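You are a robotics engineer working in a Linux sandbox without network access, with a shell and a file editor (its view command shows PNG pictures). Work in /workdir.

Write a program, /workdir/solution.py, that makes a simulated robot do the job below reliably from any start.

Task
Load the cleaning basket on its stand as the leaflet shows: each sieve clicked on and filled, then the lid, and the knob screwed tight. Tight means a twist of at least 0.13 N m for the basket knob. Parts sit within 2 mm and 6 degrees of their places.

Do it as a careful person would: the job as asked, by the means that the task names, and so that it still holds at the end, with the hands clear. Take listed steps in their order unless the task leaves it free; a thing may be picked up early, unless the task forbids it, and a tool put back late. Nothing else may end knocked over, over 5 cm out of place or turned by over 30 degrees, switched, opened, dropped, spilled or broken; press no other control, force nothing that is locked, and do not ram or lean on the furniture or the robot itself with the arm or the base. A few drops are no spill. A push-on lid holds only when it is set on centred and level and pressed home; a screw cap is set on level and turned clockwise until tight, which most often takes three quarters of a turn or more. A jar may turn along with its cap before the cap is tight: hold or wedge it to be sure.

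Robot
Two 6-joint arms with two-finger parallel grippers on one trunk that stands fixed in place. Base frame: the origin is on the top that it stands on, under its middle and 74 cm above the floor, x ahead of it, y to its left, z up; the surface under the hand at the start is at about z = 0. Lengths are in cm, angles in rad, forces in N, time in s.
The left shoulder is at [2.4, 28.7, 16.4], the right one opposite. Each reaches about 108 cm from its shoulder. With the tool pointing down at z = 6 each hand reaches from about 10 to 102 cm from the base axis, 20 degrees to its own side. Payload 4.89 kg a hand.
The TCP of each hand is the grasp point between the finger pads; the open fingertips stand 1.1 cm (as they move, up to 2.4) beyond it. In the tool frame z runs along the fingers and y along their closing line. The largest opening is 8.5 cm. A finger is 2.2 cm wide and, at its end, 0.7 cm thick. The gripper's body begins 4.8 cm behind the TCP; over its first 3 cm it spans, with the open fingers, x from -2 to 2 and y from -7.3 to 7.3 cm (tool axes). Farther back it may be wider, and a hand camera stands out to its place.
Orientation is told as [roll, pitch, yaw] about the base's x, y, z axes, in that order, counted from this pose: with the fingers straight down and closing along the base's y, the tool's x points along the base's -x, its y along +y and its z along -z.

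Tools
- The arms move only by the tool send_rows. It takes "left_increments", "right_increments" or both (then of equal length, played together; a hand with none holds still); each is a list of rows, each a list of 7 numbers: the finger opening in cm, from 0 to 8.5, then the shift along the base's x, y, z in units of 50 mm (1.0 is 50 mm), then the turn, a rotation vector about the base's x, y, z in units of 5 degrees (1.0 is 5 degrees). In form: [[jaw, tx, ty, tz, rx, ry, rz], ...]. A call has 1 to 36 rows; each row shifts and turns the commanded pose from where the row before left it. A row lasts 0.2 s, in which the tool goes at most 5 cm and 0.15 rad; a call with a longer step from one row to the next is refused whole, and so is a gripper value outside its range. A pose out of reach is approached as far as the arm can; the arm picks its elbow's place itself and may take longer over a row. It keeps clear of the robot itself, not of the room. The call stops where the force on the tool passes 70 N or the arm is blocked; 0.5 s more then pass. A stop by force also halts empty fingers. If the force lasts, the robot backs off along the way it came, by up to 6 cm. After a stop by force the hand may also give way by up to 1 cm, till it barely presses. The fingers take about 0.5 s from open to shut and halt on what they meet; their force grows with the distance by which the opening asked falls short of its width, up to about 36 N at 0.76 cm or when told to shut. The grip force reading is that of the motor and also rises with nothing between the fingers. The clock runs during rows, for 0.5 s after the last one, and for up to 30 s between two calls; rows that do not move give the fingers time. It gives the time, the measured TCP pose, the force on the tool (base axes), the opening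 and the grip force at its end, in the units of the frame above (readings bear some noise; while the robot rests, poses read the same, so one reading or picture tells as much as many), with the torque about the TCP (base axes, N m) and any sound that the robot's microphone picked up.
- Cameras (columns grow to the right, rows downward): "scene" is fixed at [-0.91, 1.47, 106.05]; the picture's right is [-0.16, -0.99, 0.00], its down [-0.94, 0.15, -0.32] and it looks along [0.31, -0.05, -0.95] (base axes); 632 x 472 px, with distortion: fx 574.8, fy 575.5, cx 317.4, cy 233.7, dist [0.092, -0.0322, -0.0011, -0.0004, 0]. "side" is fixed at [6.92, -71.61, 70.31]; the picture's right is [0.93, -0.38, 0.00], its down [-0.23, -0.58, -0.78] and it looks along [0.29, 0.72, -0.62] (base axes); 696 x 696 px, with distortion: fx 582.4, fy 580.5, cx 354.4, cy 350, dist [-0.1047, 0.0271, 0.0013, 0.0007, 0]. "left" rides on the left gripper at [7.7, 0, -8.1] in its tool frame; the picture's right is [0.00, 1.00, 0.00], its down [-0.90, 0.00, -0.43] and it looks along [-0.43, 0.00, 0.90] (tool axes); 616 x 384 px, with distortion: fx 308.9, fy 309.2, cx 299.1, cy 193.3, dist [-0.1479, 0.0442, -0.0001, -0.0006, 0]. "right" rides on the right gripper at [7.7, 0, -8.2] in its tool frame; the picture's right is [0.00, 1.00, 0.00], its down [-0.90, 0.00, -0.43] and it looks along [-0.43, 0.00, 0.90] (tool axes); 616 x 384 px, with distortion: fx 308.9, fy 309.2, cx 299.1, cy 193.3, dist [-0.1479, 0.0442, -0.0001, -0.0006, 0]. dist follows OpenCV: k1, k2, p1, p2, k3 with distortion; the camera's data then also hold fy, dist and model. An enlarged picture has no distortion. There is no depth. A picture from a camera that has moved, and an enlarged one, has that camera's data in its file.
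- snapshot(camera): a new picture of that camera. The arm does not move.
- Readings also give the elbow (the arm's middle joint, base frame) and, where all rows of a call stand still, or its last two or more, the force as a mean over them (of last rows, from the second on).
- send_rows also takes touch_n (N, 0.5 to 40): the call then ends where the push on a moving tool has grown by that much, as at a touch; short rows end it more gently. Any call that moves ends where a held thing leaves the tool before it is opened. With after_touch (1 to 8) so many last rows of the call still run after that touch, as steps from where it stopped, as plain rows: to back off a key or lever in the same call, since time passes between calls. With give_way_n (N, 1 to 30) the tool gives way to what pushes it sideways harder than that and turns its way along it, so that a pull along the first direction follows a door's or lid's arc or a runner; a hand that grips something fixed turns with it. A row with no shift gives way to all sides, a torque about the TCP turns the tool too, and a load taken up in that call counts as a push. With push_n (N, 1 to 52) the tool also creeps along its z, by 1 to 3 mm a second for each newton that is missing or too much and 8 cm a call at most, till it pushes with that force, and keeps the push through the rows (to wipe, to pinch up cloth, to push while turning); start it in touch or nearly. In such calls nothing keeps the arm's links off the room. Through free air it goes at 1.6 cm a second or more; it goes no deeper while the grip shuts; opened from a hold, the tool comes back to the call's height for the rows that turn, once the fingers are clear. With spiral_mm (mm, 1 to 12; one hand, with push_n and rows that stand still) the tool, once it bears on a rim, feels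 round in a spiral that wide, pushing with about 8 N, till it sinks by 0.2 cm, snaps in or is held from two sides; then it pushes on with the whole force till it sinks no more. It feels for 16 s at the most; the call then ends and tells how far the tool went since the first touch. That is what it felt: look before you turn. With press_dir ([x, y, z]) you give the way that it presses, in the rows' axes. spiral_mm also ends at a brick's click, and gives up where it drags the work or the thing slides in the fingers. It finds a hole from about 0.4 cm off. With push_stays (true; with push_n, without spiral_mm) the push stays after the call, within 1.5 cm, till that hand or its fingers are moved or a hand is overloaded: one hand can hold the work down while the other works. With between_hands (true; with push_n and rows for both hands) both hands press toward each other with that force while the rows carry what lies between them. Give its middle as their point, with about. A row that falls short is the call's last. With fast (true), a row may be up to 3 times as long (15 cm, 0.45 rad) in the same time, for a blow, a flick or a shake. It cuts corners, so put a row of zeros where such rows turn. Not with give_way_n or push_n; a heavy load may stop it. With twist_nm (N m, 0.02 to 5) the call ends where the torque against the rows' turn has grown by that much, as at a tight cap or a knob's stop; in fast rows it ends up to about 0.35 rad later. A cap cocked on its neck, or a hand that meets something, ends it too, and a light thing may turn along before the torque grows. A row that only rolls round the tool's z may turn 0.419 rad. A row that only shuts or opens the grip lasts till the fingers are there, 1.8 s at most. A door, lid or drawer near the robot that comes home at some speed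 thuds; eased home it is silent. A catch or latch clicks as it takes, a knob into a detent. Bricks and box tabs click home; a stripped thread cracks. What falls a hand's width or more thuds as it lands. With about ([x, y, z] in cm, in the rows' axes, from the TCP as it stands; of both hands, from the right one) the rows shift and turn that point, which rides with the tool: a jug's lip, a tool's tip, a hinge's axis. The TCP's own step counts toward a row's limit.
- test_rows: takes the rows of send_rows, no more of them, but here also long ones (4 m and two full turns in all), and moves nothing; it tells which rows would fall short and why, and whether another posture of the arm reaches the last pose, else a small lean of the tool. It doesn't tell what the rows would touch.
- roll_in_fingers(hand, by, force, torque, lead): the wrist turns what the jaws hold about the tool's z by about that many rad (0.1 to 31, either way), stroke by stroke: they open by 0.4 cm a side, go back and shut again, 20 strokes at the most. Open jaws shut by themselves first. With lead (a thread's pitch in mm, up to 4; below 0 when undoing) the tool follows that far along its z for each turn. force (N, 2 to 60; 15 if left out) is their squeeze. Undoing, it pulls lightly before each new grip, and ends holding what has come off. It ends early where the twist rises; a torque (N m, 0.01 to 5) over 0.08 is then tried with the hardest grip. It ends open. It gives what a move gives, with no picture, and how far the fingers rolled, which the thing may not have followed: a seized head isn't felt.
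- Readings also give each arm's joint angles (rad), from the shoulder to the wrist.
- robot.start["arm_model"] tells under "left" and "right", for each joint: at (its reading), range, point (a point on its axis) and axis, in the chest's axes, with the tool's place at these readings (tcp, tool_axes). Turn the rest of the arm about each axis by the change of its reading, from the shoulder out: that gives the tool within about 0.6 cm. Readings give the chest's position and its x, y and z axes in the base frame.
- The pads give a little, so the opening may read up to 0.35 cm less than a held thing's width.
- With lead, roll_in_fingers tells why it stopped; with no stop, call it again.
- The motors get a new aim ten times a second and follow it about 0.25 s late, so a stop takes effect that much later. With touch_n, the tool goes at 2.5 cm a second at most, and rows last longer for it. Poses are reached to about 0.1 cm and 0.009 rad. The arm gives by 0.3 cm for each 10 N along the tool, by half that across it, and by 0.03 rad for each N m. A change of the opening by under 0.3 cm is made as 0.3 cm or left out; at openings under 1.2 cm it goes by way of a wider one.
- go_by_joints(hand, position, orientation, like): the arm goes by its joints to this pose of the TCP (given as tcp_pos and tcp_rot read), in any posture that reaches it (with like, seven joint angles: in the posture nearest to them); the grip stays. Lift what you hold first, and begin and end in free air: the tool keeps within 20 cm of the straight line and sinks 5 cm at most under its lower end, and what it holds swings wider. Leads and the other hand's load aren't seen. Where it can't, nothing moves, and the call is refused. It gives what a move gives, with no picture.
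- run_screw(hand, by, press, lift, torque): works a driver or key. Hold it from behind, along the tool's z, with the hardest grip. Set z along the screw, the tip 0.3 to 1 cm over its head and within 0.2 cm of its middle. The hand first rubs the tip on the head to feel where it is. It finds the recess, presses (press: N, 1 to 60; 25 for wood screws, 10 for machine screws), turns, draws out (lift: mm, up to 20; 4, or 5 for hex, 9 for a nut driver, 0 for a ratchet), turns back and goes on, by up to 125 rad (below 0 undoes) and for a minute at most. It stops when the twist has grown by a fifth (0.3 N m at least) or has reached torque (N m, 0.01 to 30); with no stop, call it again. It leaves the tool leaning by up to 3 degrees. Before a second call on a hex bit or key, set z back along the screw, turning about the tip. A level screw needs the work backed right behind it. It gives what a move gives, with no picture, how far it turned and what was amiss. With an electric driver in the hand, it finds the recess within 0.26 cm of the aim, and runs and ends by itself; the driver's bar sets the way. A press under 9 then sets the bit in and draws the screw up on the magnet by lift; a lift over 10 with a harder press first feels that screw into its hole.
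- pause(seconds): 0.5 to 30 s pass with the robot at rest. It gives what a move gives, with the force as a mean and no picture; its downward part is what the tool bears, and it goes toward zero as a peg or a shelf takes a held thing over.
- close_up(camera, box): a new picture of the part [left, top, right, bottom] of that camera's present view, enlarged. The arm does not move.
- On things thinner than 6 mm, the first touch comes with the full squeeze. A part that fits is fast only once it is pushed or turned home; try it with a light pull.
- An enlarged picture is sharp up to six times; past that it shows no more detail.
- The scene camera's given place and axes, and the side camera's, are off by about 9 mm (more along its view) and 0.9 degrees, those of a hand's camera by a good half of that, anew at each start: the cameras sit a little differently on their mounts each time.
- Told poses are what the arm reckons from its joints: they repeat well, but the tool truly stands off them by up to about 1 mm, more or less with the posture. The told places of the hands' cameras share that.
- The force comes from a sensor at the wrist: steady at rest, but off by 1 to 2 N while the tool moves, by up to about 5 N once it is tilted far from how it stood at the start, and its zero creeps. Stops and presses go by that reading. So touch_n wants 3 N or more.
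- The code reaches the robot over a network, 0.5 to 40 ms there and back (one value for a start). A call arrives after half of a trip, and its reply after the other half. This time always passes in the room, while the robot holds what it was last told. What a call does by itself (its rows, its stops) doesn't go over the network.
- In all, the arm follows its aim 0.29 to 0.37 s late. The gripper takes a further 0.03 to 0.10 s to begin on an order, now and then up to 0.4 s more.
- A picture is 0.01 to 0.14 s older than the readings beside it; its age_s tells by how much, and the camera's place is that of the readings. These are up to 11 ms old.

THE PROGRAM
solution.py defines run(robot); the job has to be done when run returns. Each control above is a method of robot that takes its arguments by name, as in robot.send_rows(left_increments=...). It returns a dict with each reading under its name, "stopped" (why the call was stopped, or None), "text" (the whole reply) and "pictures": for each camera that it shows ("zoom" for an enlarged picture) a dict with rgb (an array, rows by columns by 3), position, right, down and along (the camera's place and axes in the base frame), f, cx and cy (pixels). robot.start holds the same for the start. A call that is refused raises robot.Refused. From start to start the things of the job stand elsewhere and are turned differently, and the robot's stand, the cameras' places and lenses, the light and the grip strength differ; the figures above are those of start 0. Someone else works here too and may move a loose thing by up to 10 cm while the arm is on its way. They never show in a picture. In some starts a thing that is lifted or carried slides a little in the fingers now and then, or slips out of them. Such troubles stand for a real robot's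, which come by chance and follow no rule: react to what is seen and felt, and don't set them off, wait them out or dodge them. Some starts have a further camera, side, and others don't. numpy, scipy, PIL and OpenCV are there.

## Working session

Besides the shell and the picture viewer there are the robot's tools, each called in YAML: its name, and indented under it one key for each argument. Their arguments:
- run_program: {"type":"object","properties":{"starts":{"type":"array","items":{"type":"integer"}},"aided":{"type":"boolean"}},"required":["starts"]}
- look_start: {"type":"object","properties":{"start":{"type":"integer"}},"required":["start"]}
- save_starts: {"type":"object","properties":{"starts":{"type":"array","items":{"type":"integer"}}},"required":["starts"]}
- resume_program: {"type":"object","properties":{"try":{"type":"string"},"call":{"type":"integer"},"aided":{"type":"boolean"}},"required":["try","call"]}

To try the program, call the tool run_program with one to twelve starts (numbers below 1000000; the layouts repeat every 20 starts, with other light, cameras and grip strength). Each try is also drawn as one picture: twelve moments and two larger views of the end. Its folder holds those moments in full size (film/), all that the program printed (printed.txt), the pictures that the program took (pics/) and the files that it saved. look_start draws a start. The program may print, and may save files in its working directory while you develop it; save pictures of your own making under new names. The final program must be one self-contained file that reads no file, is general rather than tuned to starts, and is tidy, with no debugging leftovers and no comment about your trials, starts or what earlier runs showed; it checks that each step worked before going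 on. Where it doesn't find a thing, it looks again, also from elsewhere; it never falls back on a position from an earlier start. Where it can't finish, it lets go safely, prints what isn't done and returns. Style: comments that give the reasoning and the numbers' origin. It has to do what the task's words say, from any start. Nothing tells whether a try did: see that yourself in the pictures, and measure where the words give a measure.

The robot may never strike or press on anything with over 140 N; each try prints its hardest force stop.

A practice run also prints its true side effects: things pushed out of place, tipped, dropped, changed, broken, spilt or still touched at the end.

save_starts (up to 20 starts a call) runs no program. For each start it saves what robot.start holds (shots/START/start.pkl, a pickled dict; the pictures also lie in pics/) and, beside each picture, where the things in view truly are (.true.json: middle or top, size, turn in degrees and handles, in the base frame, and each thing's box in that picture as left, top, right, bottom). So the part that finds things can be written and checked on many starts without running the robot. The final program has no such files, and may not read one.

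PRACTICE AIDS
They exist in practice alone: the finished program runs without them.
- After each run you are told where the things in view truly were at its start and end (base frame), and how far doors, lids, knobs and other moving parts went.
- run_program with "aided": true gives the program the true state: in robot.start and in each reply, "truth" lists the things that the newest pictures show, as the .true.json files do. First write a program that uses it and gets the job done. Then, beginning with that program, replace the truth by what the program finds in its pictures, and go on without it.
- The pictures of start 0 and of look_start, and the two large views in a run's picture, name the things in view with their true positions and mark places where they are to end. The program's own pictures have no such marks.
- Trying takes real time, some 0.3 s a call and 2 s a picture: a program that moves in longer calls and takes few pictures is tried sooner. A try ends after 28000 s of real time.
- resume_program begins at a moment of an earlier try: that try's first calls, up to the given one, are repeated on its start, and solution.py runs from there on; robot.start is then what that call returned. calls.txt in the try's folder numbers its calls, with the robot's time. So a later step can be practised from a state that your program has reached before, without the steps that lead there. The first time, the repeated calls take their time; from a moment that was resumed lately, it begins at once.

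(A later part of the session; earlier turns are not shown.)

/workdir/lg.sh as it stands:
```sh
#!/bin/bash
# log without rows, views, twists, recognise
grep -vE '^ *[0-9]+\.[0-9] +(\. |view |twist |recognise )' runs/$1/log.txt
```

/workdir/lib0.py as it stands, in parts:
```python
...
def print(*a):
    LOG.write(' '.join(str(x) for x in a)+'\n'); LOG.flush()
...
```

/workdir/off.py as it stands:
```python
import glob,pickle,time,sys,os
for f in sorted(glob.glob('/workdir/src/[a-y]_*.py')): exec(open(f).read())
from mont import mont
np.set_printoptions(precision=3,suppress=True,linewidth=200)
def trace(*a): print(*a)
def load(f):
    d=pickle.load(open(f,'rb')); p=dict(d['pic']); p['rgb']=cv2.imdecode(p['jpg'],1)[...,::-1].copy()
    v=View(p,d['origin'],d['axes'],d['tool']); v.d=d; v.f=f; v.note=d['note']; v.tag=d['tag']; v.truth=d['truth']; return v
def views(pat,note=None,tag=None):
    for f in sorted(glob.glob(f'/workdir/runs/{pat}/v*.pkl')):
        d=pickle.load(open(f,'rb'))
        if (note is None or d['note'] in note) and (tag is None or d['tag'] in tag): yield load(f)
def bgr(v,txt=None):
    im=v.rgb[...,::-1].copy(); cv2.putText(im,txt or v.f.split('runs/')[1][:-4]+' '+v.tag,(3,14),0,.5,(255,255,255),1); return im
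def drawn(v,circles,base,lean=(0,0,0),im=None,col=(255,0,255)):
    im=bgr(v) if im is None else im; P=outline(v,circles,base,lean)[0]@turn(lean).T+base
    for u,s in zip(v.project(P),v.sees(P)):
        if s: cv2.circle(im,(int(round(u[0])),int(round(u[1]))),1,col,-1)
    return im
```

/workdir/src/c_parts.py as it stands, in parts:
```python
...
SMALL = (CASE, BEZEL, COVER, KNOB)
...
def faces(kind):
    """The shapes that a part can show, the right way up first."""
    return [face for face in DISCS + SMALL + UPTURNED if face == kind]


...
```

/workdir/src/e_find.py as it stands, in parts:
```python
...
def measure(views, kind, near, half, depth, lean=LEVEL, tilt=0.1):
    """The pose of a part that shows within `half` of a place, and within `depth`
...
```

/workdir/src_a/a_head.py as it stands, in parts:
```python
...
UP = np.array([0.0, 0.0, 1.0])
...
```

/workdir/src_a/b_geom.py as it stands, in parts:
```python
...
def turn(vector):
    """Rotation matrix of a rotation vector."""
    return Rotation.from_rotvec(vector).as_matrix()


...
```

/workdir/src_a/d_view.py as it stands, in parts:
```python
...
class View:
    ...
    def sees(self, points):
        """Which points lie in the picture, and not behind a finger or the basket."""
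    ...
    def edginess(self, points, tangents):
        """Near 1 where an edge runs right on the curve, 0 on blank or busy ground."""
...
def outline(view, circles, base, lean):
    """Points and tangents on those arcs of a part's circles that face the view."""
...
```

```bash
cd /workdir && for s in 1 2 3 5 8 9; do echo == $s; ./lg.sh 031_start$s | grep -E 'SETBACK|passed|STEP flip' | cut -c1-200; done
```

```text
== 1
  78.5 STEP flip copper cover 0
 146.7 passed 3.040 [-2.2  1.7  1.2] [ 0.9 -3.6 -1.7] 3.040
 225.2 passed 0.510 [-7.1 11.5 -6.7] [  6.1 -13.2  12.4] 3.040
 233.3 SETBACK flip copper cover the left hand missed the copper cover
 258.9 STEP flip copper cover 1
 285.5 passed 3.070 [-0.6  2.2  1.4] [-0.3 -3.6 -0.8] 3.070
 367.0 passed 3.040 [-0.5  1.8  1.9] [-0.9 -3.3 -1.3] 3.040
 418.1 STEP flip gold bezel 0
 446.4 passed 3.490 [-0.8  2.3  1.1] [-0.2 -3.3 -1.5] 3.390
 530.0 passed 3.490 [-0.8  2.2  1.2] [-0.3 -3.  -1.6] 3.460
 583.4 STEP flip steel case 0
 612.6 passed 3.140 [-0.6  2.   1.2] [-0.4 -3.2 -0.3] 3.870
 697.9 passed 3.140 [-1.   2.7  2.5] [ 0.3 -3.  -1.4] 3.900
 751.8 STEP flip basket knob 0
 781.4 passed 2.620 [-0.6  2.4 -0.3] [-0.9 -3.   1.2] 2.620
 862.6 passed 2.590 [-2.8  1.9 -0.1] [ 2.2 -2.3  1.5] 2.590
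 919.5 SETBACK flip basket knob the right hand did not arrive (stopped in row 14 (right hand): the arm was blocked (hand on something outside); the commanded pose is now the measured one)
 921.6 STEP flip basket knob 1
 952.5 passed 2.590 [-1.   2.7  0.5] [ 0.3 -3.4  0.5] 2.590
1036.4 passed 2.590 [-0.7  2.9  1.7] [ 0.4 -2.9 -1. ] 2.590
1093.8 SETBACK flip basket knob the right hand did not arrive (stopped in row 14 (right hand): the arm was blocked (hand on something outside); the commanded pose is now the measured one)
== 2
  77.7 STEP flip copper cover 0
 143.9 passed 2.990 [ 2.8 -1.7 -2.4] [-2.8  1.8 -4.7] 2.990
 222.5 passed 3.080 [ 2.4 -0.6 -2.8] [-3.2  1.8 -4.2] 3.080
 275.3 STEP flip gold bezel 0
 305.0 passed 3.470 [ 3.5 -0.3 -2.9] [-3.1  1.4 -3.5] 3.400
 385.5 passed 3.450 [ 3.5 -0.9 -2.5] [-3.2  2.2 -4.9] 3.470
 434.9 STEP flip steel case 0
 466.6 passed 3.130 [ 3.3 -0.6 -1.8] [-2.9  1.5 -5.6] 3.910
 557.5 passed 3.130 [ 3.3 -0.1 -2.7] [-2.6  1.  -3.9] 3.910
 608.0 STEP flip basket knob 0
 635.9 passed 2.690 [ 3.8 -1.1 -3.2] [-3.1  2.1 -5. ] 2.690
 715.8 passed 2.650 [-3.9  0.6 -4.3] [ 4.7  0.  -4.2] 2.690
== 3
  80.7 STEP flip copper cover 0
 154.9 passed 3.000 [-3.3 -1.7 -0.4] [ 4.  -3.6  0.3] 3.000
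 227.9 SETBACK flip copper cover the right hand did not arrive (stopped in row 15 (right hand): the held thing left the tool; the commanded pose is now the measured one)
 230.0 STEP flip copper cover 1
 312.6 passed 3.050 [-3.3 -1.2  2.5] [ 4.3 -3.8 -5.4] 3.050
 391.8 passed 3.080 [-3.3 -2.   0.1] [ 4.  -3.4  1.3] 3.080
 444.7 STEP flip gold bezel 0
 473.9 passed 3.480 [-3.5 -1.4  2.9] [ 4.2 -3.3 -5.6] 3.400
 560.7 passed 3.430 [-3.3 -1.9  0.6] [ 4.1 -3.3 -3. ] 3.480
 614.2 STEP flip steel case 0
 646.7 passed 3.130 [-3.7 -1.5  0.8] [ 4.3 -4.  -3.4] 3.920
 730.7 passed 3.130 [ 6.5 -2.7 -2.6] [-5.2 -2.4  0.4] 3.890
 781.7 STEP flip basket knob 0
 784.9 SETBACK flip basket knob the basket knob is not where it was
 788.3 STEP flip basket knob 1
 877.2 SETBACK flip basket knob no good grip on the basket knob
== 5
  83.5 STEP flip copper cover 0
 143.9 passed 3.010 [ 5.4 -3.6 -3.5] [ 2.6 -0.8  1. ] 3.010
 223.6 passed 3.080 [ 5.8 -4.  -1.8] [ 2.9 -1.4 -1.2] 3.080
 277.2 STEP flip gold bezel 0
 308.0 passed 3.460 [ 5.4 -3.9 -3.6] [ 2.6 -1.3  1.3] 3.460
 394.9 passed 3.430 [ 6.  -3.9 -2.6] [ 3.1 -0.9  0.1] 3.460
 447.8 STEP flip steel case 0
 479.9 passed 3.110 [ 6.  -3.6 -3. ] [ 2.7 -1.6  0.4] 3.920
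 563.0 passed 3.110 [ 5.1 -4.2 -3.3] [ 3.  -1.2  0.6] 3.920
 614.0 STEP flip basket knob 0
 647.5 passed 2.590 [ 4.4 -0.8  0.3] [ 4.2 -5.2 -0.9] 2.590
 722.6 passed 2.590 [ 5.9 -4.  -2.9] [ 2.6 -1.   1. ] 2.590
== 8
  84.0 STEP flip copper cover 0
 155.8 passed 3.080 [ 1.  -2.3  5.3] [-0.9  0.9 -1.5] 3.050
 233.1 passed 3.000 [ 0.5 -1.2  5.2] [-1.4  1.3 -1.3] 3.000
 285.5 STEP flip gold bezel 0
 315.6 passed 3.400 [ 1.4 -2.8  3.4] [-1.5  1.1 -0.1] 3.480
 394.2 passed 3.480 [-0.3  0.9  1.9] [ 1.  -3.3  3. ] 3.450
 441.6 STEP flip steel case 0
 472.9 passed 3.120 [ 1.3 -1.8  3.8] [-1.6  1.1  0.6] 3.920
 557.6 passed 3.120 [1.1 0.5 1.7] [-0.5 -2.4  2.5] 3.920
 609.9 STEP flip basket knob 0
 640.9 passed 2.670 [ 1.4 -2.   3.1] [-2.   1.2  0.2] 2.670
 733.3 passed 2.670 [0.4 1.3 1.6] [-1.1 -3.5  1.6] 2.670
== 9
  81.1 STEP flip copper cover 0
 148.9 passed 2.990 [-0.5 -0.2  2.7] [ 0.4  2.2 -1.3] 2.990
 225.4 passed 3.100 [ 0.4  2.  -0.2] [-1.2  0.5  1.7] 3.100
 299.3 STEP flip gold bezel 0
 333.6 passed 3.490 [-0.4  1.3  4.1] [ 0.3  2.  -2. ] 3.380
 420.2 passed 3.490 [-0.1  1.7  0. ] [-0.1  0.4  1.6] 3.490
 470.6 STEP flip steel case 0
 538.7 passed 3.130 [-0.2  0.6  2. ] [1.1 2.1 0. ] 3.920
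 623.0 passed 3.130 [-0.4  0.9  0.3] [1.1 1.2 1.7] 3.920
 677.9 STEP flip basket knob 0
 705.3 passed 2.590 [-0.4  0.5  2.2] [ 0.5  2.2 -0.1] 2.590
 788.2 passed 2.590 [-1.1  0.9  0.4] [0.7 2.  1. ] 2.590
```

```bash
cd /workdir && cat > h1.py <<'E'
from off import *
import collections
C=collections.Counter()
for f in sorted(glob.glob('/workdir/runs/031_*/v*.pkl')):
    d=pickle.load(open(f,'rb')); n=d['note']
    if n: C[(n[0],n[1],d['tag'])]+=1
for k,v in sorted(C.items()): print(k,v)
v=next(views('031_start2',tag=['take']))
print(v.truth[:3])
E
python h1.py; cat mont.py show.py
```

```text
('down', 'basket knob', '_looks') 18
('down', 'basket knob', 'two_views') 24
('down', 'copper cover', '_looks') 24
('down', 'copper cover', 'two_views') 32
('down', 'gold bezel', '_looks') 18
('down', 'gold bezel', 'two_views') 22
('down', 'steel case', '_looks') 18
('down', 'steel case', 'two_views') 20
('down held', 'basket knob', 'in_fingers') 6
('down held', 'copper cover', 'in_fingers') 8
('down held', 'gold bezel', 'in_fingers') 6
('down held', 'steel case', 'in_fingers') 6
('down take', 'basket knob', 'in_fingers') 6
('down take', 'basket knob', 'take') 12
('down take', 'copper cover', 'in_fingers') 11
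('down take', 'copper cover', 'survey') 19
('down take', 'copper cover', 'take') 20
('down take', 'copper cover', 'two_views') 2
('down take', 'gold bezel', 'in_fingers') 6
('down take', 'gold bezel', 'take') 12
('down take', 'steel case', 'in_fingers') 6
('down take', 'steel case', 'take') 12
('side', 'basket knob', '_looks') 12
('side', 'basket knob', 'two_views') 14
('up', 'basket knob', '_looks') 18
('up', 'basket knob', 'two_views') 22
('up', 'copper cover', '_looks') 18
('up', 'copper cover', 'two_views') 24
('up', 'gold bezel', '_looks') 18
('up', 'gold bezel', 'two_views') 22
('up', 'steel case', '_looks') 18
('up', 'steel case', 'two_views') 20
('up held', 'basket knob', 'in_fingers') 6
('up held', 'copper cover', 'in_fingers') 6
('up held', 'gold bezel', 'in_fingers') 6
('up held', 'steel case', 'in_fingers') 6
[{'name': 'empty steel case', 'centre': [30.3, -15.2, 2.0], 'size': [3.9, 3.1, 0.8], 'yaw': -102.0, 'tilt': 0, 'foot_top_z': [1.6, 2.4]}, {'name': 'empty steel case', 'centre': [31.2, -21.3, 2.0], 'size': [3.9, 3.1, 0.8], 'yaw': -77.0, 'tilt': 0, 'foot_top_z': [1.6, 2.4]}, {'name': 'empty steel case', 'centre': [32.0, -27.5, 2.0], 'size': [3.9, 3.1, 0.8], 'yaw': -52.0, 'tilt': 0, 'foot_top_z': [1.6, 2.4]}]
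import sys, cv2, numpy as np
def mont(ims, cols, out, scale=1.0):
    ims=[cv2.resize(i,None,fx=scale,fy=scale,interpolation=cv2.INTER_AREA if scale<1 else cv2.INTER_CUBIC) if scale!=1 else i for i in ims]
    h=max(i.shape[0] for i in ims); w=max(i.shape[1] for i in ims)
    rows=(len(ims)+cols-1)//cols
    M=np.zeros((rows*h,cols*w,3),np.uint8)
    for k,i in enumerate(ims):
        if i.ndim==2: i=cv2.cvtColor(i,cv2.COLOR_GRAY2BGR)
        r,c=divmod(k,cols); M[r*h:r*h+i.shape[0],c*w:c*w+i.shape[1]]=i
    cv2.imwrite(out,M)
if __name__=='__main__':
    out=sys.argv[1]; cols=int(sys.argv[2]); sc=float(sys.argv[3])
    mont([cv2.imread(f) for f in sys.argv[4:]],cols,out,sc)
from off import *
# usage: show.py run n n n ... ; montage of views
ims=[]; run=None
for a in sys.argv[1:]:
    if not a.isdigit(): run=a; continue
    v=load(f'runs/{run}/v{int(a):03d}.pkl'); im=bgr(v); s=470/max(im.shape[:2]); ims.append(cv2.resize(im,None,fx=s,fy=s,interpolation=cv2.INTER_AREA))
mont(ims,4,'v/a.png')
```

```bash
cd /workdir && awk '$1>200 && $1<240' runs/031_start1/log.txt | cut -c1-220 | head -60; echo; awk '$1>905 && $1<922' runs/031_start1/log.txt | cut -c1-260
```

```text
 201.0    . r 12  [38.25, -11.59, 8.36] [-0.002, 0.007, -0.001] F [0.4, 0.2, 0.4] Tz 0.000 w 4.000 0.100 
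 201.0    view 59 take
 201.0 seen copper cover [ 38.138 -11.537  -0.048] [ 0.001 -0.003  0.   ] 0.000 0.892
 202.9    . r 2  [38.1, -11.52, 6.41] [-0.002, -0.003, -0.002] F [0.3, 0.1, 0.3] Tz 0.010 w 4.000 0.100 
 205.3    . r 9 {'touch_n': 5} [38.11, -11.52, 2.93] [0.007, -0.002, -0.002] F [0.4, 0.3, 0.6] Tz 0.000 w 4.000 0.000 
 207.2    . r 6 {'touch_n': 5} [38.12, -11.52, 2.39] [-0.002, -0.002, 0.007] F [0.3, -0.4, 0.3] Tz 0.000 w 4.000 0.100 
 207.2    view 60 take
 207.2 last [ 0.062  0.008 -0.084] [-0.   -0.01  0.  ] 0.815 short 0.000
 209.1    . r 2  [38.12, -11.52, 2.39] [-0.002, -0.002, 0.007] F [0.2, -0.3, 0.4] Tz 0.000 w 3.070 32.800 
 210.5    . r 4  [38.12, -11.5, 7.41] [-0.002, -0.002, 0.007] F [0.2, 0.0, -0.5] Tz -0.010 w 3.070 32.900 
 210.5    view 61 in_fingers
 210.5 in_fingers copper cover [ 0.112  0.069 -0.168] [ 0.01  -0.006  0.   ] 0.000 0.807 3.070
 218.0    . r 27  [33.16, -16.09, 24.2] [-2.524, 1.564, 2.712] F [-0.7, -3.0, 1.5] Tz -0.310 w 3.070 33.100 
 221.3    . l 13  [29.52, -9.76, 24.05] [-1.571, 0.0, 0.529] F [-0.6, 1.8, -1.8] Tz -0.090 w 4.990 0.100 
 223.7    . l 9 {'touch_n': 5} [31.02, -12.3, 24.0] [-1.571, 0.0, 0.52] F [-0.9, 1.8, -1.4] Tz -0.060 w 4.990 0.200 
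 225.2    . l 2  [30.81, -12.03, 23.63] [-1.557, 0.002, 0.518] F [-7.1, 11.5, -6.7] Tz -0.100 w 0.510 30.600 
 225.2 passed 0.510 [-7.1 11.5 -6.7] [  6.1 -13.2  12.4] 3.040
 226.4    . l 2  [31.07, -12.32, 23.95] [-1.566, -0.002, 0.518] F [-0.9, 1.8, -1.9] Tz -0.040 w 5.060 0.000 
 230.1    . l 15  [35.97, 34.06, 28.1] [-0.005, 0.002, 0.002] F [-0.1, 0.1, 0.2] Tz 0.020 w 5.060 0.100 
 233.3    . r 13  [33.14, -16.05, 24.19] [0.002, -0.002, -1.047] F [0.0, 0.0, -0.1] Tz 0.010 w 3.040 32.700 
 233.3 SETBACK flip copper cover the left hand missed the copper cover
 234.4    . r 2  [33.13, -16.1, 24.72] [0.002, 0.0, -1.047] F [0.4, 0.0, 0.0] Tz -0.010 w 3.040 32.600 
 234.4    view 62 in_fingers
 234.4 in_fingers copper cover [-0.287  0.49   0.703] [-0.002 -0.001  0.   ] 0.000 0.208 3.040
 234.4 spot [ 38.2 -11.6   0. ]
 237.2    . r 4  [38.01, -11.5, 24.73] [0.002, 0.0, -1.047] F [-0.1, 0.0, -0.2] Tz 0.000 w 3.040 32.900 

 906.4    . r 4  [49.65, -18.91, 8.97] [0.002, 0.004, 0.501] F [0.7, 0.8, 1.4] Tz 0.010 w 8.510 0.000 
 906.4    view 147 two_views
 909.3    . r 11  [44.58, -14.77, 8.24] [0.0, -0.002, -0.302] F [0.8, 0.5, 1.6] Tz 0.020 w 3.650 0.200 
 909.3    view 148 _looks
 912.1    . r 11  [44.57, -14.85, 8.2] [0.0, -0.002, 0.503] F [1.3, 0.4, 1.6] Tz 0.020 w 3.650 0.100 
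 912.1    view 149 _looks
 915.4    . r 13  [20.06, -19.98, 35.99] [0.004, 0.004, -0.002] F [1.1, 0.3, 0.9] Tz 0.010 w 8.510 0.100 
 915.4    view 150 _looks
 919.5    . r 19  [50.26, -13.54, 17.47] [-0.003, 0.815, -0.005] F [0.1, 1.5, 2.6] Tz 0.100 w 3.650 0.000 ['the right wrist leant on something, up to 96 N', 'hardest press of base, trunk or arm so far: 73 N', 'stops so far: 1', 'stopped in row 14 (right hand):
 919.5 SETBACK flip basket knob the right hand did not arrive (stopped in row 14 (right hand): the arm was blocked (hand on something outside); the commanded pose is now the measured one)
 920.8    . r 2  [50.25, -13.54, 17.46] [-0.003, 0.815, -0.005] F [0.1, 1.2, 2.6] Tz 0.080 w 4.220 0.000 ['hardest press of base, trunk or arm so far: 73 N', 'stops so far: 1']
 921.6    . r 1  [50.25, -13.54, 17.46] [-0.003, 0.815, -0.005] F [0.3, 1.2, 2.7] Tz 0.080 w 4.220 0.000 ['hardest press of base, trunk or arm so far: 73 N', 'stops so far: 1']
 921.6 STEP flip basket knob 1
 921.6 plan right [0.   0.   2.67 0.25] [ 44.6 -14.8   0. ] [0. 0. 0.] gap 1.769 1.000
```

```bash
cd /workdir && awk '$1>780' runs/031_start3/log.txt | grep -v '   \. ' | cut -c1-220 | head -60
```

```text
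 781.7    view 151 _looks
 781.7 STEP flip basket knob 0
 781.7 plan right [0.6  0.   2.67 0.25] [17.089 -3.176 -0.158] [0.001 0.    0.   ] gap 2.018 1.180
 784.9    view 152 take
 784.9 seen basket knob [17.053 -4.136  0.142] [-0. -0.  0.] 0.000 0.075
 784.9 SETBACK flip basket knob the basket knob is not where it was
 788.3 STEP flip basket knob 1
 791.4    view 153 survey
 791.4    view 154 survey
 791.4       recognise [11.07 -1.37  0.9 ] [('steel ', 0.42, 0.19), ('gold b', 0.31, 0.36), ('copper', 0.41, 0.36), ('basket', 0.94, 0.09)] [10.986 -0.965 -0.079]
 791.4    view 155 survey
 791.4       recognise [ 21.72 -19.82   0.9 ] [('steel ', 0.48, 0.32), ('gold b', 0.42, 0.2), ('copper', 0.35, 0.17), ('basket', 0.34, 0.47)] [ 21.872 -19.727   0.288]
 791.4    view 156 survey
 791.4       recognise [ 27.27 -19.07   0.9 ] [('steel ', 0.56, 0.31), ('gold b', 0.6, 0.19), ('copper', 0.33, 0.16), ('basket', 0.3, 0.44)] [ 27.976 -18.959  -0.51 ]
 791.4    view 157 survey
 791.4       recognise [ 35.22 -27.47   0.9 ] [('steel ', 0.16, 0.37), ('gold b', 0.18, 0.12), ('copper', 0.14, 0.14), ('basket', 0.14, 0.41)] [ 34.995 -27.044   1.522]
 791.4    view 158 survey
 791.4       recognise [ 37.77 -15.32   0.9 ] [('steel ', 0.38, 0.37), ('gold b', 0.32, 0.41), ('copper', 0.22, 0.02), ('basket', 0.5, 0.43)] [ 38.096 -15.214   1.656]
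 791.4    view 159 survey
 791.4       recognise [ 25.92 -22.07   0.9 ] [('steel ', 0.11, 0.28), ('gold b', 0.13, 0.22), ('copper', 0.07, 0.19), ('basket', 0.06, 0.47)] [ 26.112 -22.138   1.42 ]
 791.4    view 160 survey
 791.4       recognise [ 34.02 -45.92   0.9 ] [('steel ', 0.13, 0.4), ('gold b', 0.17, 0.11), ('copper', 0.08, 0.14), ('basket', 0.1, 0.36)] [ 35.195 -44.781   0.835]
 791.4    view 161 survey
 791.4       recognise [ 18.27 -29.57   0.9 ] [('steel ', 0.08, 0.21), ('gold b', 0.09, 0.46), ('copper', 0.06, 0.49), ('basket', 0.05, 0.67)] [ 18.955 -30.987  -0.2  ]
 791.4    view 162 survey
 791.4       recognise [ 27.27 -49.67   0.9 ] [('steel ', 0.11, 0.34), ('gold b', 0.1, 0.16), ('copper', 0.09, 0.14), ('basket', 0.08, 0.42)] [ 27.441 -49.893  -0.192]
 791.4    view 163 survey
 791.4       recognise [ 22.47 -22.52   0.9 ] [('steel ', 0.11, 0.29), ('gold b', 0.09, 0.2), ('copper', 0.13, 0.19), ('basket', 0.11, 0.46)] [ 22.461 -22.788   0.946]
 791.4    view 164 survey
 791.4       recognise [ 21.27 -47.42   0.9 ] [('steel ', 0.14, 0.33), ('gold b', 0.28, 0.05), ('copper', 0.14, 0.2), ('basket', 0.09, 0.27)] [ 21.135 -46.532   1.99 ]
 791.4    view 165 survey
 791.4       recognise [ 32.52 -18.32   0.9 ] [('steel ', 0.14, 0.33), ('gold b', 0.11, 0.17), ('copper', 0.32, 0.15), ('basket', 0.37, 0.4)] [ 31.995 -18.31    1.992]
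 791.4    view 166 survey
 791.4       recognise [ 15.42 -33.17   0.9 ] [('steel ', 0.03, 0.19), ('gold b', 0.02, 0.47), ('copper', 0.03, 0.49), ('basket', 0.04, 0.68)] [ 15.315 -33.431  -0.195]
 791.4    view 167 survey
 791.4       recognise [ 22.02 -30.62   0.9 ] [('steel ', 0.29, 0.26), ('gold b', 0.31, 0.19), ('copper', 0.21, 0.25), ('basket', 0.27, 0.48)] [ 23.198 -31.793   0.84 ]
 791.4    view 168 survey
 791.4       recognise [ 21.87 -45.32   0.9 ] [('steel ', 0.18, 0.31), ('gold b', 0.21, 0.16), ('copper', 0.16, 0.16), ('basket', 0.19, 0.39)] [ 20.998 -45.919  -0.215]
 791.4    view 169 survey
 791.4       recognise [ 10.77 -39.02   0.9 ] [('steel ', 0.12, 0.17), ('gold b', 0.12, 0.43), ('copper', 0.15, 0.47), ('basket', 0.14, 0.66)] [ 10.806 -39.937  -0.233]
 791.4    view 170 survey
 791.4       recognise [ 27.57 -43.07   0.9 ] [('steel ', 0.2, 0.35), ('gold b', 0.2, 0.16), ('copper', 0.2, 0.15), ('basket', 0.11, 0.43)] [ 27.583 -44.023   0.364]
 791.4    view 171 survey
 791.4       recognise [ 23.07 -28.67   0.9 ] [('steel ', 0.11, 0.3), ('gold b', 0.11, 0.2), ('copper', 0.08, 0.18), ('basket', 0.1, 0.45)] [ 23.855 -28.758   0.321]
 791.4    view 172 survey
 791.4       recognise [ 29.97 -27.92   0.9 ] [('steel ', 0.1, 0.35), ('gold b', 0.15, 0.1), ('copper', 0.09, 0.16), ('basket', 0.06, 0.42)] [ 30.422 -28.066  -0.153]
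 791.4    view 173 survey
 791.4       recognise [ 25.32 -17.27   0.9 ] [('steel ', 0.08, 0.31), ('gold b', 0.04, 0.19), ('copper', 0.11, 0.18), ('basket', 0.15, 0.47)] [ 26.044 -18.504   2.009]
 791.4 survey right [('blue sieve', [38.7, 10.4, 0.1]), ('red sieve', [21.8, 7.6, 0.0]), ('gauze lid', [37.5, -4.3, -0.0]), ('yellow sieve', [9.1, 22.7, 0.1]), ('gold bezel', [29.0, -31.2, 1.7]), ('copper cover', [33.8, 
 824.8 plan left [0.   0.8  2.67 0.25] [10.986 -0.965 -0.079] [-0.003 -0.     0.   ] gap 2.026 4.800
 828.5    view 174 take
 828.5 seen basket knob [10.987 -0.993 -0.101] [0.001 0.008 0.   ] 0.000 0.880
 834.9    view 175 take
 834.9 last [-0.003 -0.008  0.105] [ 0.002 -0.002  0.   ] 0.903 short 0.000
 838.3    view 176 in_fingers
 838.3 in_fingers basket knob [0.014 0.059 0.025] [-0.    -0.001  0.   ] 0.000 0.889 2.670
 838.3 spot [12.6 -0.4  0. ]
 849.6 lowered basket knob [ 0.01   0.03  -0.044] [2.6 0.2 2.7]
 852.1 plan left [0.   0.6  2.67 0.25] [12.6 -0.4  0. ] [0. 0. 0.] gap 0.976 4.649
 856.0    view 177 take
```

```bash
cd /workdir && cat > h2.py <<'E'
from off import *
from multiprocessing import Pool
K={k.name:k for k in SMALL}
def shown(views,thing):
    out=[]
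    for c in thing.kind.circles:
        s=n=0
        for v in views:
            P,T=outline(v,[c],thing.base,thing.lean); R=turn(thing.lean); P=P@R.T+thing.base; T=T@R.T
            s+=v.edginess(P[None],T[None]).sum(); n+=v.sees(P).sum()
        out.append(s/max(n,5))
    if thing.kind.marks:
        s=n=0
        for v in views:
            for f in range(2):
                R=turn(thing.lean)@turn((thing.bearing+f*np.pi)*UP); P=thing.kind.marks[0]@R.T+thing.base; T=thing.kind.marks[1]@R.T
                s+=v.edginess(P[None],T[None]).sum(); n+=v.sees(P).sum()
        out.append(s/max(n,5))
    return np.array(out)
def one(fs):
    vs=[load(f) for f in fs]; n=vs[0].note; kind=K[n[1]]
    res=[measure(vs,face,np.array(n[2]),1.0,0.5,tilt=0.1) for face in faces(kind)]
    return n[1],n[0],[f.split('031_start')[1][:-4] for f in fs],round(float(vs[0].origin[2])),[(t.match,t.base[2],shown(vs,t),t.bearing) for t in res]
if __name__=='__main__':
    jobs=[]; prev=None
    for f in sorted(glob.glob('/workdir/runs/031_*/v*.pkl')):
        d=pickle.load(open(f,'rb')); n=d['note']
        if n and n[0] in('up','down'):
            if d['tag']=='two_views':
                if prev: jobs.append([prev,f]); prev=None
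                else: prev=f
            else: jobs.append([f])
    R=Pool(os.cpu_count()).map(one,jobs); pickle.dump(R,open('h2.pkl','wb'))
E
nproc; time python h2.py; python - <<'E'
import pickle,numpy as np
np.set_printoptions(precision=2,suppress=True,linewidth=200)
R=pickle.load(open('/workdir/h2.pkl','rb'))
for r in sorted(R,key=lambda r:(r[0],r[1],len(r[2]),r[3])):
    if r[0]=='copper cover': print(r[1],r[2][0],len(r[2]),r[3],*[f'| {m:.2f} z{z:.2f} {s}' for m,z,s,b in r[4]])
E
```

```text
2
down 1/v056 1 16 | 0.43 z0.12 [ 0.95  0.76  0.05 -0.07] | 0.90 z-0.05 [0.95 0.79]
down 1/v057 1 16 | 0.39 z0.08 [ 0.97  0.62 -0.06 -0.04] | 0.86 z-0.05 [0.97 0.65]
down 1/v071 1 16 | 0.92 z-0.01 [0.94 0.79 0.95 0.96] | 0.91 z-0.12 [0.96 0.81]
down 1/v072 1 16 | 0.89 z-0.02 [0.96 0.64 0.93 0.94] | 0.86 z-0.14 [0.96 0.66]
down 2/v052 1 16 | 0.42 z0.13 [ 0.97  0.61  0.03 -0.  ] | 0.87 z-0.07 [0.97 0.65]
down 2/v053 1 16 | 0.47 z0.06 [0.98 0.67 0.09 0.08] | 0.88 z-0.11 [0.98 0.69]
down 5/v054 1 16 | 0.47 z0.13 [0.96 0.62 0.14 0.08] | 0.87 z-0.07 [0.96 0.69]
down 5/v055 1 16 | 0.45 z0.11 [0.97 0.7  0.02 0.06] | 0.88 z-0.05 [0.97 0.7 ]
down 8/v058 1 16 | 0.44 z0.20 [0.95 0.49 0.04 0.14] | 0.81 z-0.03 [0.96 0.53]
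down 8/v059 1 16 | 0.41 z0.10 [ 0.96  0.59 -0.07  0.06] | 0.84 z-0.04 [0.96 0.6 ]
down 3/v059 1 17 | 0.41 z0.13 [ 0.98  0.7  -0.02 -0.09] | 0.91 z-0.04 [0.98 0.75]
down 3/v060 1 17 | 0.44 z0.14 [ 0.98  0.76 -0.02 -0.01] | 0.92 z0.00 [0.98 0.79]
down 3/v094 1 17 | 0.40 z0.14 [ 0.98  0.72 -0.05 -0.09] | 0.91 z-0.02 [0.98 0.75]
down 3/v095 1 17 | 0.43 z0.14 [ 0.98  0.72  0.02 -0.05] | 0.92 z0.00 [0.98 0.8 ]
down 9/v054 1 17 | 0.39 z0.10 [ 0.99  0.43  0.02 -0.01] | 0.81 z0.00 [0.99 0.45]
down 9/v055 1 17 | 0.45 z0.13 [0.98 0.69 0.05 0.02] | 0.89 z-0.06 [0.98 0.72]
down 1/v058 1 44 | 0.37 z-0.48 [ 0.91  0.8  -0.11 -0.13] | 0.78 z-0.49 [0.92 0.5 ]
down 1/v073 1 44 | 0.82 z-0.03 [0.86 0.47 0.86 0.93] | 0.80 z-0.02 [0.77 0.87]
down 2/v054 1 44 | 0.45 z0.21 [0.98 0.42 0.13 0.13] | 0.79 z-0.02 [0.98 0.42]
down 3/v061 1 44 | 0.40 z-0.22 [ 0.95  0.75 -0.07 -0.06] | 0.80 z0.25 [0.82 0.78]
down 5/v056 1 44 | 0.57 z-0.26 [0.61 0.9  0.47 0.39] | 0.85 z0.00 [0.96 0.61]
down 8/v060 1 44 | 0.52 z-0.21 [0.93 0.72 0.27 0.12] | 0.87 z-0.21 [0.97 0.66]
down 9/v056 1 44 | 0.38 z-0.22 [ 0.96  0.76 -0.1  -0.13] | 0.85 z-0.47 [0.89 0.77]
down 3/v096 1 45 | 0.41 z-0.23 [ 0.96  0.75 -0.03 -0.06] | 0.74 z0.25 [0.68 0.85]
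down 8/v056 2 16 | 0.29 z0.12 [ 0.68  0.61 -0.1  -0.04] | 0.65 z0.01 [0.64 0.65]
down 1/v054 2 17 | 0.33 z0.02 [ 0.85  0.41 -0.03 -0.03] | 0.71 z-0.12 [0.85 0.41]
down 1/v069 2 17 | 0.66 z0.15 [0.6  0.69 0.59 0.78] | 0.66 z-0.09 [0.69 0.6 ]
down 2/v050 2 17 | 0.34 z0.12 [ 0.92  0.52 -0.1  -0.08] | 0.81 z-0.02 [0.94 0.54]
down 3/v057 2 17 | 0.34 z0.09 [ 0.8   0.54 -0.03 -0.  ] | 0.67 z-0.06 [0.76 0.51]
down 3/v092 2 17 | 0.36 z0.12 [ 0.88  0.54 -0.05 -0.01] | 0.73 z-0.03 [0.81 0.56]
down 5/v052 2 17 | 0.37 z0.04 [ 0.95  0.58 -0.05 -0.08] | 0.80 z-0.11 [0.9 0.6]
down 9/v052 2 17 | 0.35 z0.10 [ 0.92  0.61 -0.1  -0.09] | 0.83 z-0.05 [0.95 0.6 ]
down 1/v052 2 25 | 0.43 z-0.01 [0.8  0.78 0.08 0.09] | 0.80 z-0.14 [0.81 0.78]
down 1/v067 2 25 | 0.54 z0.01 [0.82 0.72 0.2  0.42] | 0.79 z-0.14 [0.83 0.72]
down 2/v048 2 25 | 0.48 z0.10 [0.96 0.63 0.14 0.09] | 0.85 z-0.04 [0.97 0.63]
down 3/v090 2 25 | 0.44 z0.11 [0.92 0.67 0.07 0.06] | 0.84 z-0.02 [0.91 0.7 ]
down 5/v050 2 25 | 0.54 z0.10 [0.9  0.68 0.3  0.23] | 0.82 z-0.03 [0.9  0.67]
down 8/v054 2 25 | 0.43 z0.10 [0.91 0.67 0.07 0.01] | 0.83 z-0.02 [0.92 0.66]
down 3/v055 2 26 | 0.44 z0.17 [0.92 0.64 0.03 0.09] | 0.83 z0.02 [0.93 0.65]
down 9/v050 2 26 | 0.42 z-0.04 [0.81 0.79 0.05 0.05] | 0.81 z-0.18 [0.82 0.8 ]
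up 1/v082 1 16 | 0.44 z0.12 [0.95 0.71 0.05 0.01] | 0.88 z-0.06 [0.95 0.74]
up 1/v083 1 16 | 0.39 z0.14 [ 0.95  0.63 -0.04 -0.04] | 0.85 z-0.03 [0.95 0.63]
up 2/v063 1 16 | 0.91 z-0.02 [0.96 0.67 0.96 0.95] | 0.88 z-0.06 [0.97 0.7 ]
up 2/v064 1 16 | 0.91 z0.00 [0.97 0.68 0.96 0.95] | 0.87 z-0.11 [0.98 0.66]
up 5/v065 1 16 | 0.83 z-0.02 [0.97 0.73 0.74 0.81] | 0.89 z-0.09 [0.97 0.74]
up 5/v066 1 16 | 0.88 z-0.05 [0.98 0.71 0.85 0.9 ] | 0.90 z-0.14 [0.98 0.74]
up 8/v069 1 16 | 0.84 z-0.03 [0.94 0.58 0.82 0.88] | 0.83 z-0.07 [0.96 0.58]
up 8/v070 1 16 | 0.89 z0.01 [0.96 0.67 0.91 0.92] | 0.87 z-0.07 [0.96 0.67]
up 3/v105 1 17 | 0.95 z-0.01 [0.98 0.77 0.98 0.98] | 0.91 z-0.12 [0.98 0.78]
up 3/v106 1 17 | 0.95 z0.03 [0.98 0.77 0.98 0.98] | 0.91 z-0.06 [0.98 0.78]
up 9/v065 1 17 | 0.90 z0.01 [0.99 0.54 0.96 0.95] | 0.83 z-0.11 [0.98 0.52]
up 9/v066 1 17 | 0.93 z0.00 [0.98 0.72 0.97 0.97] | 0.90 z-0.13 [0.98 0.74]
up 1/v084 1 44 | 0.38 z-0.47 [ 0.9   0.87 -0.11 -0.1 ] | 0.86 z-0.50 [0.87 0.82]
up 2/v065 1 44 | 0.88 z0.18 [0.97 0.69 0.9  0.85] | 0.88 z0.19 [0.9  0.86]
up 3/v107 1 44 | 0.88 z0.22 [0.92 0.51 0.97 0.98] | 0.91 z0.24 [0.91 0.91]
up 5/v067 1 44 | 0.58 z0.23 [0.93 0.73 0.25 0.37] | 0.86 z0.01 [0.95 0.69]
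up 8/v071 1 44 | 0.64 z0.19 [0.96 0.64 0.38 0.49] | 0.85 z-0.21 [0.96 0.63]
up 9/v067 1 45 | 0.84 z0.00 [0.95 0.29 0.94 0.96] | 0.76 z0.22 [0.96 0.34]
up 1/v080 2 17 | 0.26 z0.12 [ 0.65  0.51 -0.08 -0.06] | 0.62 z0.07 [0.6  0.67]
up 2/v061 2 17 | 0.89 z0.03 [0.97 0.69 0.88 0.91] | 0.88 z-0.11 [0.97 0.7 ]
up 3/v103 2 17 | 0.88 z0.03 [0.98 0.58 0.91 0.93] | 0.85 z-0.10 [0.98 0.6 ]
up 5/v063 2 17 | 0.84 z0.01 [0.97 0.61 0.81 0.86] | 0.86 z-0.13 [0.97 0.62]
up 8/v067 2 17 | 0.80 z0.10 [0.96 0.61 0.74 0.78] | 0.85 z-0.04 [0.96 0.63]
up 9/v063 2 17 | 0.85 z0.01 [0.92 0.57 0.85 0.93] | 0.82 z-0.12 [0.95 0.57]
up 1/v078 2 25 | 0.40 z-0.03 [0.78 0.65 0.07 0.09] | 0.74 z-0.18 [0.79 0.65]
up 2/v059 2 25 | 0.65 z0.12 [0.94 0.63 0.42 0.52] | 0.84 z-0.03 [0.94 0.64]
up 3/v101 2 25 | 0.71 z0.06 [0.94 0.68 0.45 0.69] | 0.85 z-0.12 [0.92 0.71]
up 5/v061 2 25 | 0.56 z0.00 [0.85 0.76 0.36 0.26] | 0.81 z-0.11 [0.8  0.83]
up 8/v065 2 25 | 0.59 z0.07 [0.92 0.71 0.28 0.39] | 0.85 z-0.07 [0.94 0.69]
up 9/v061 2 25 | 0.67 z0.03 [0.89 0.71 0.37 0.68] | 0.85 z-0.11 [0.89 0.75]
real	5m2.263s
user	9m26.339s
sys	0m19.534s
```

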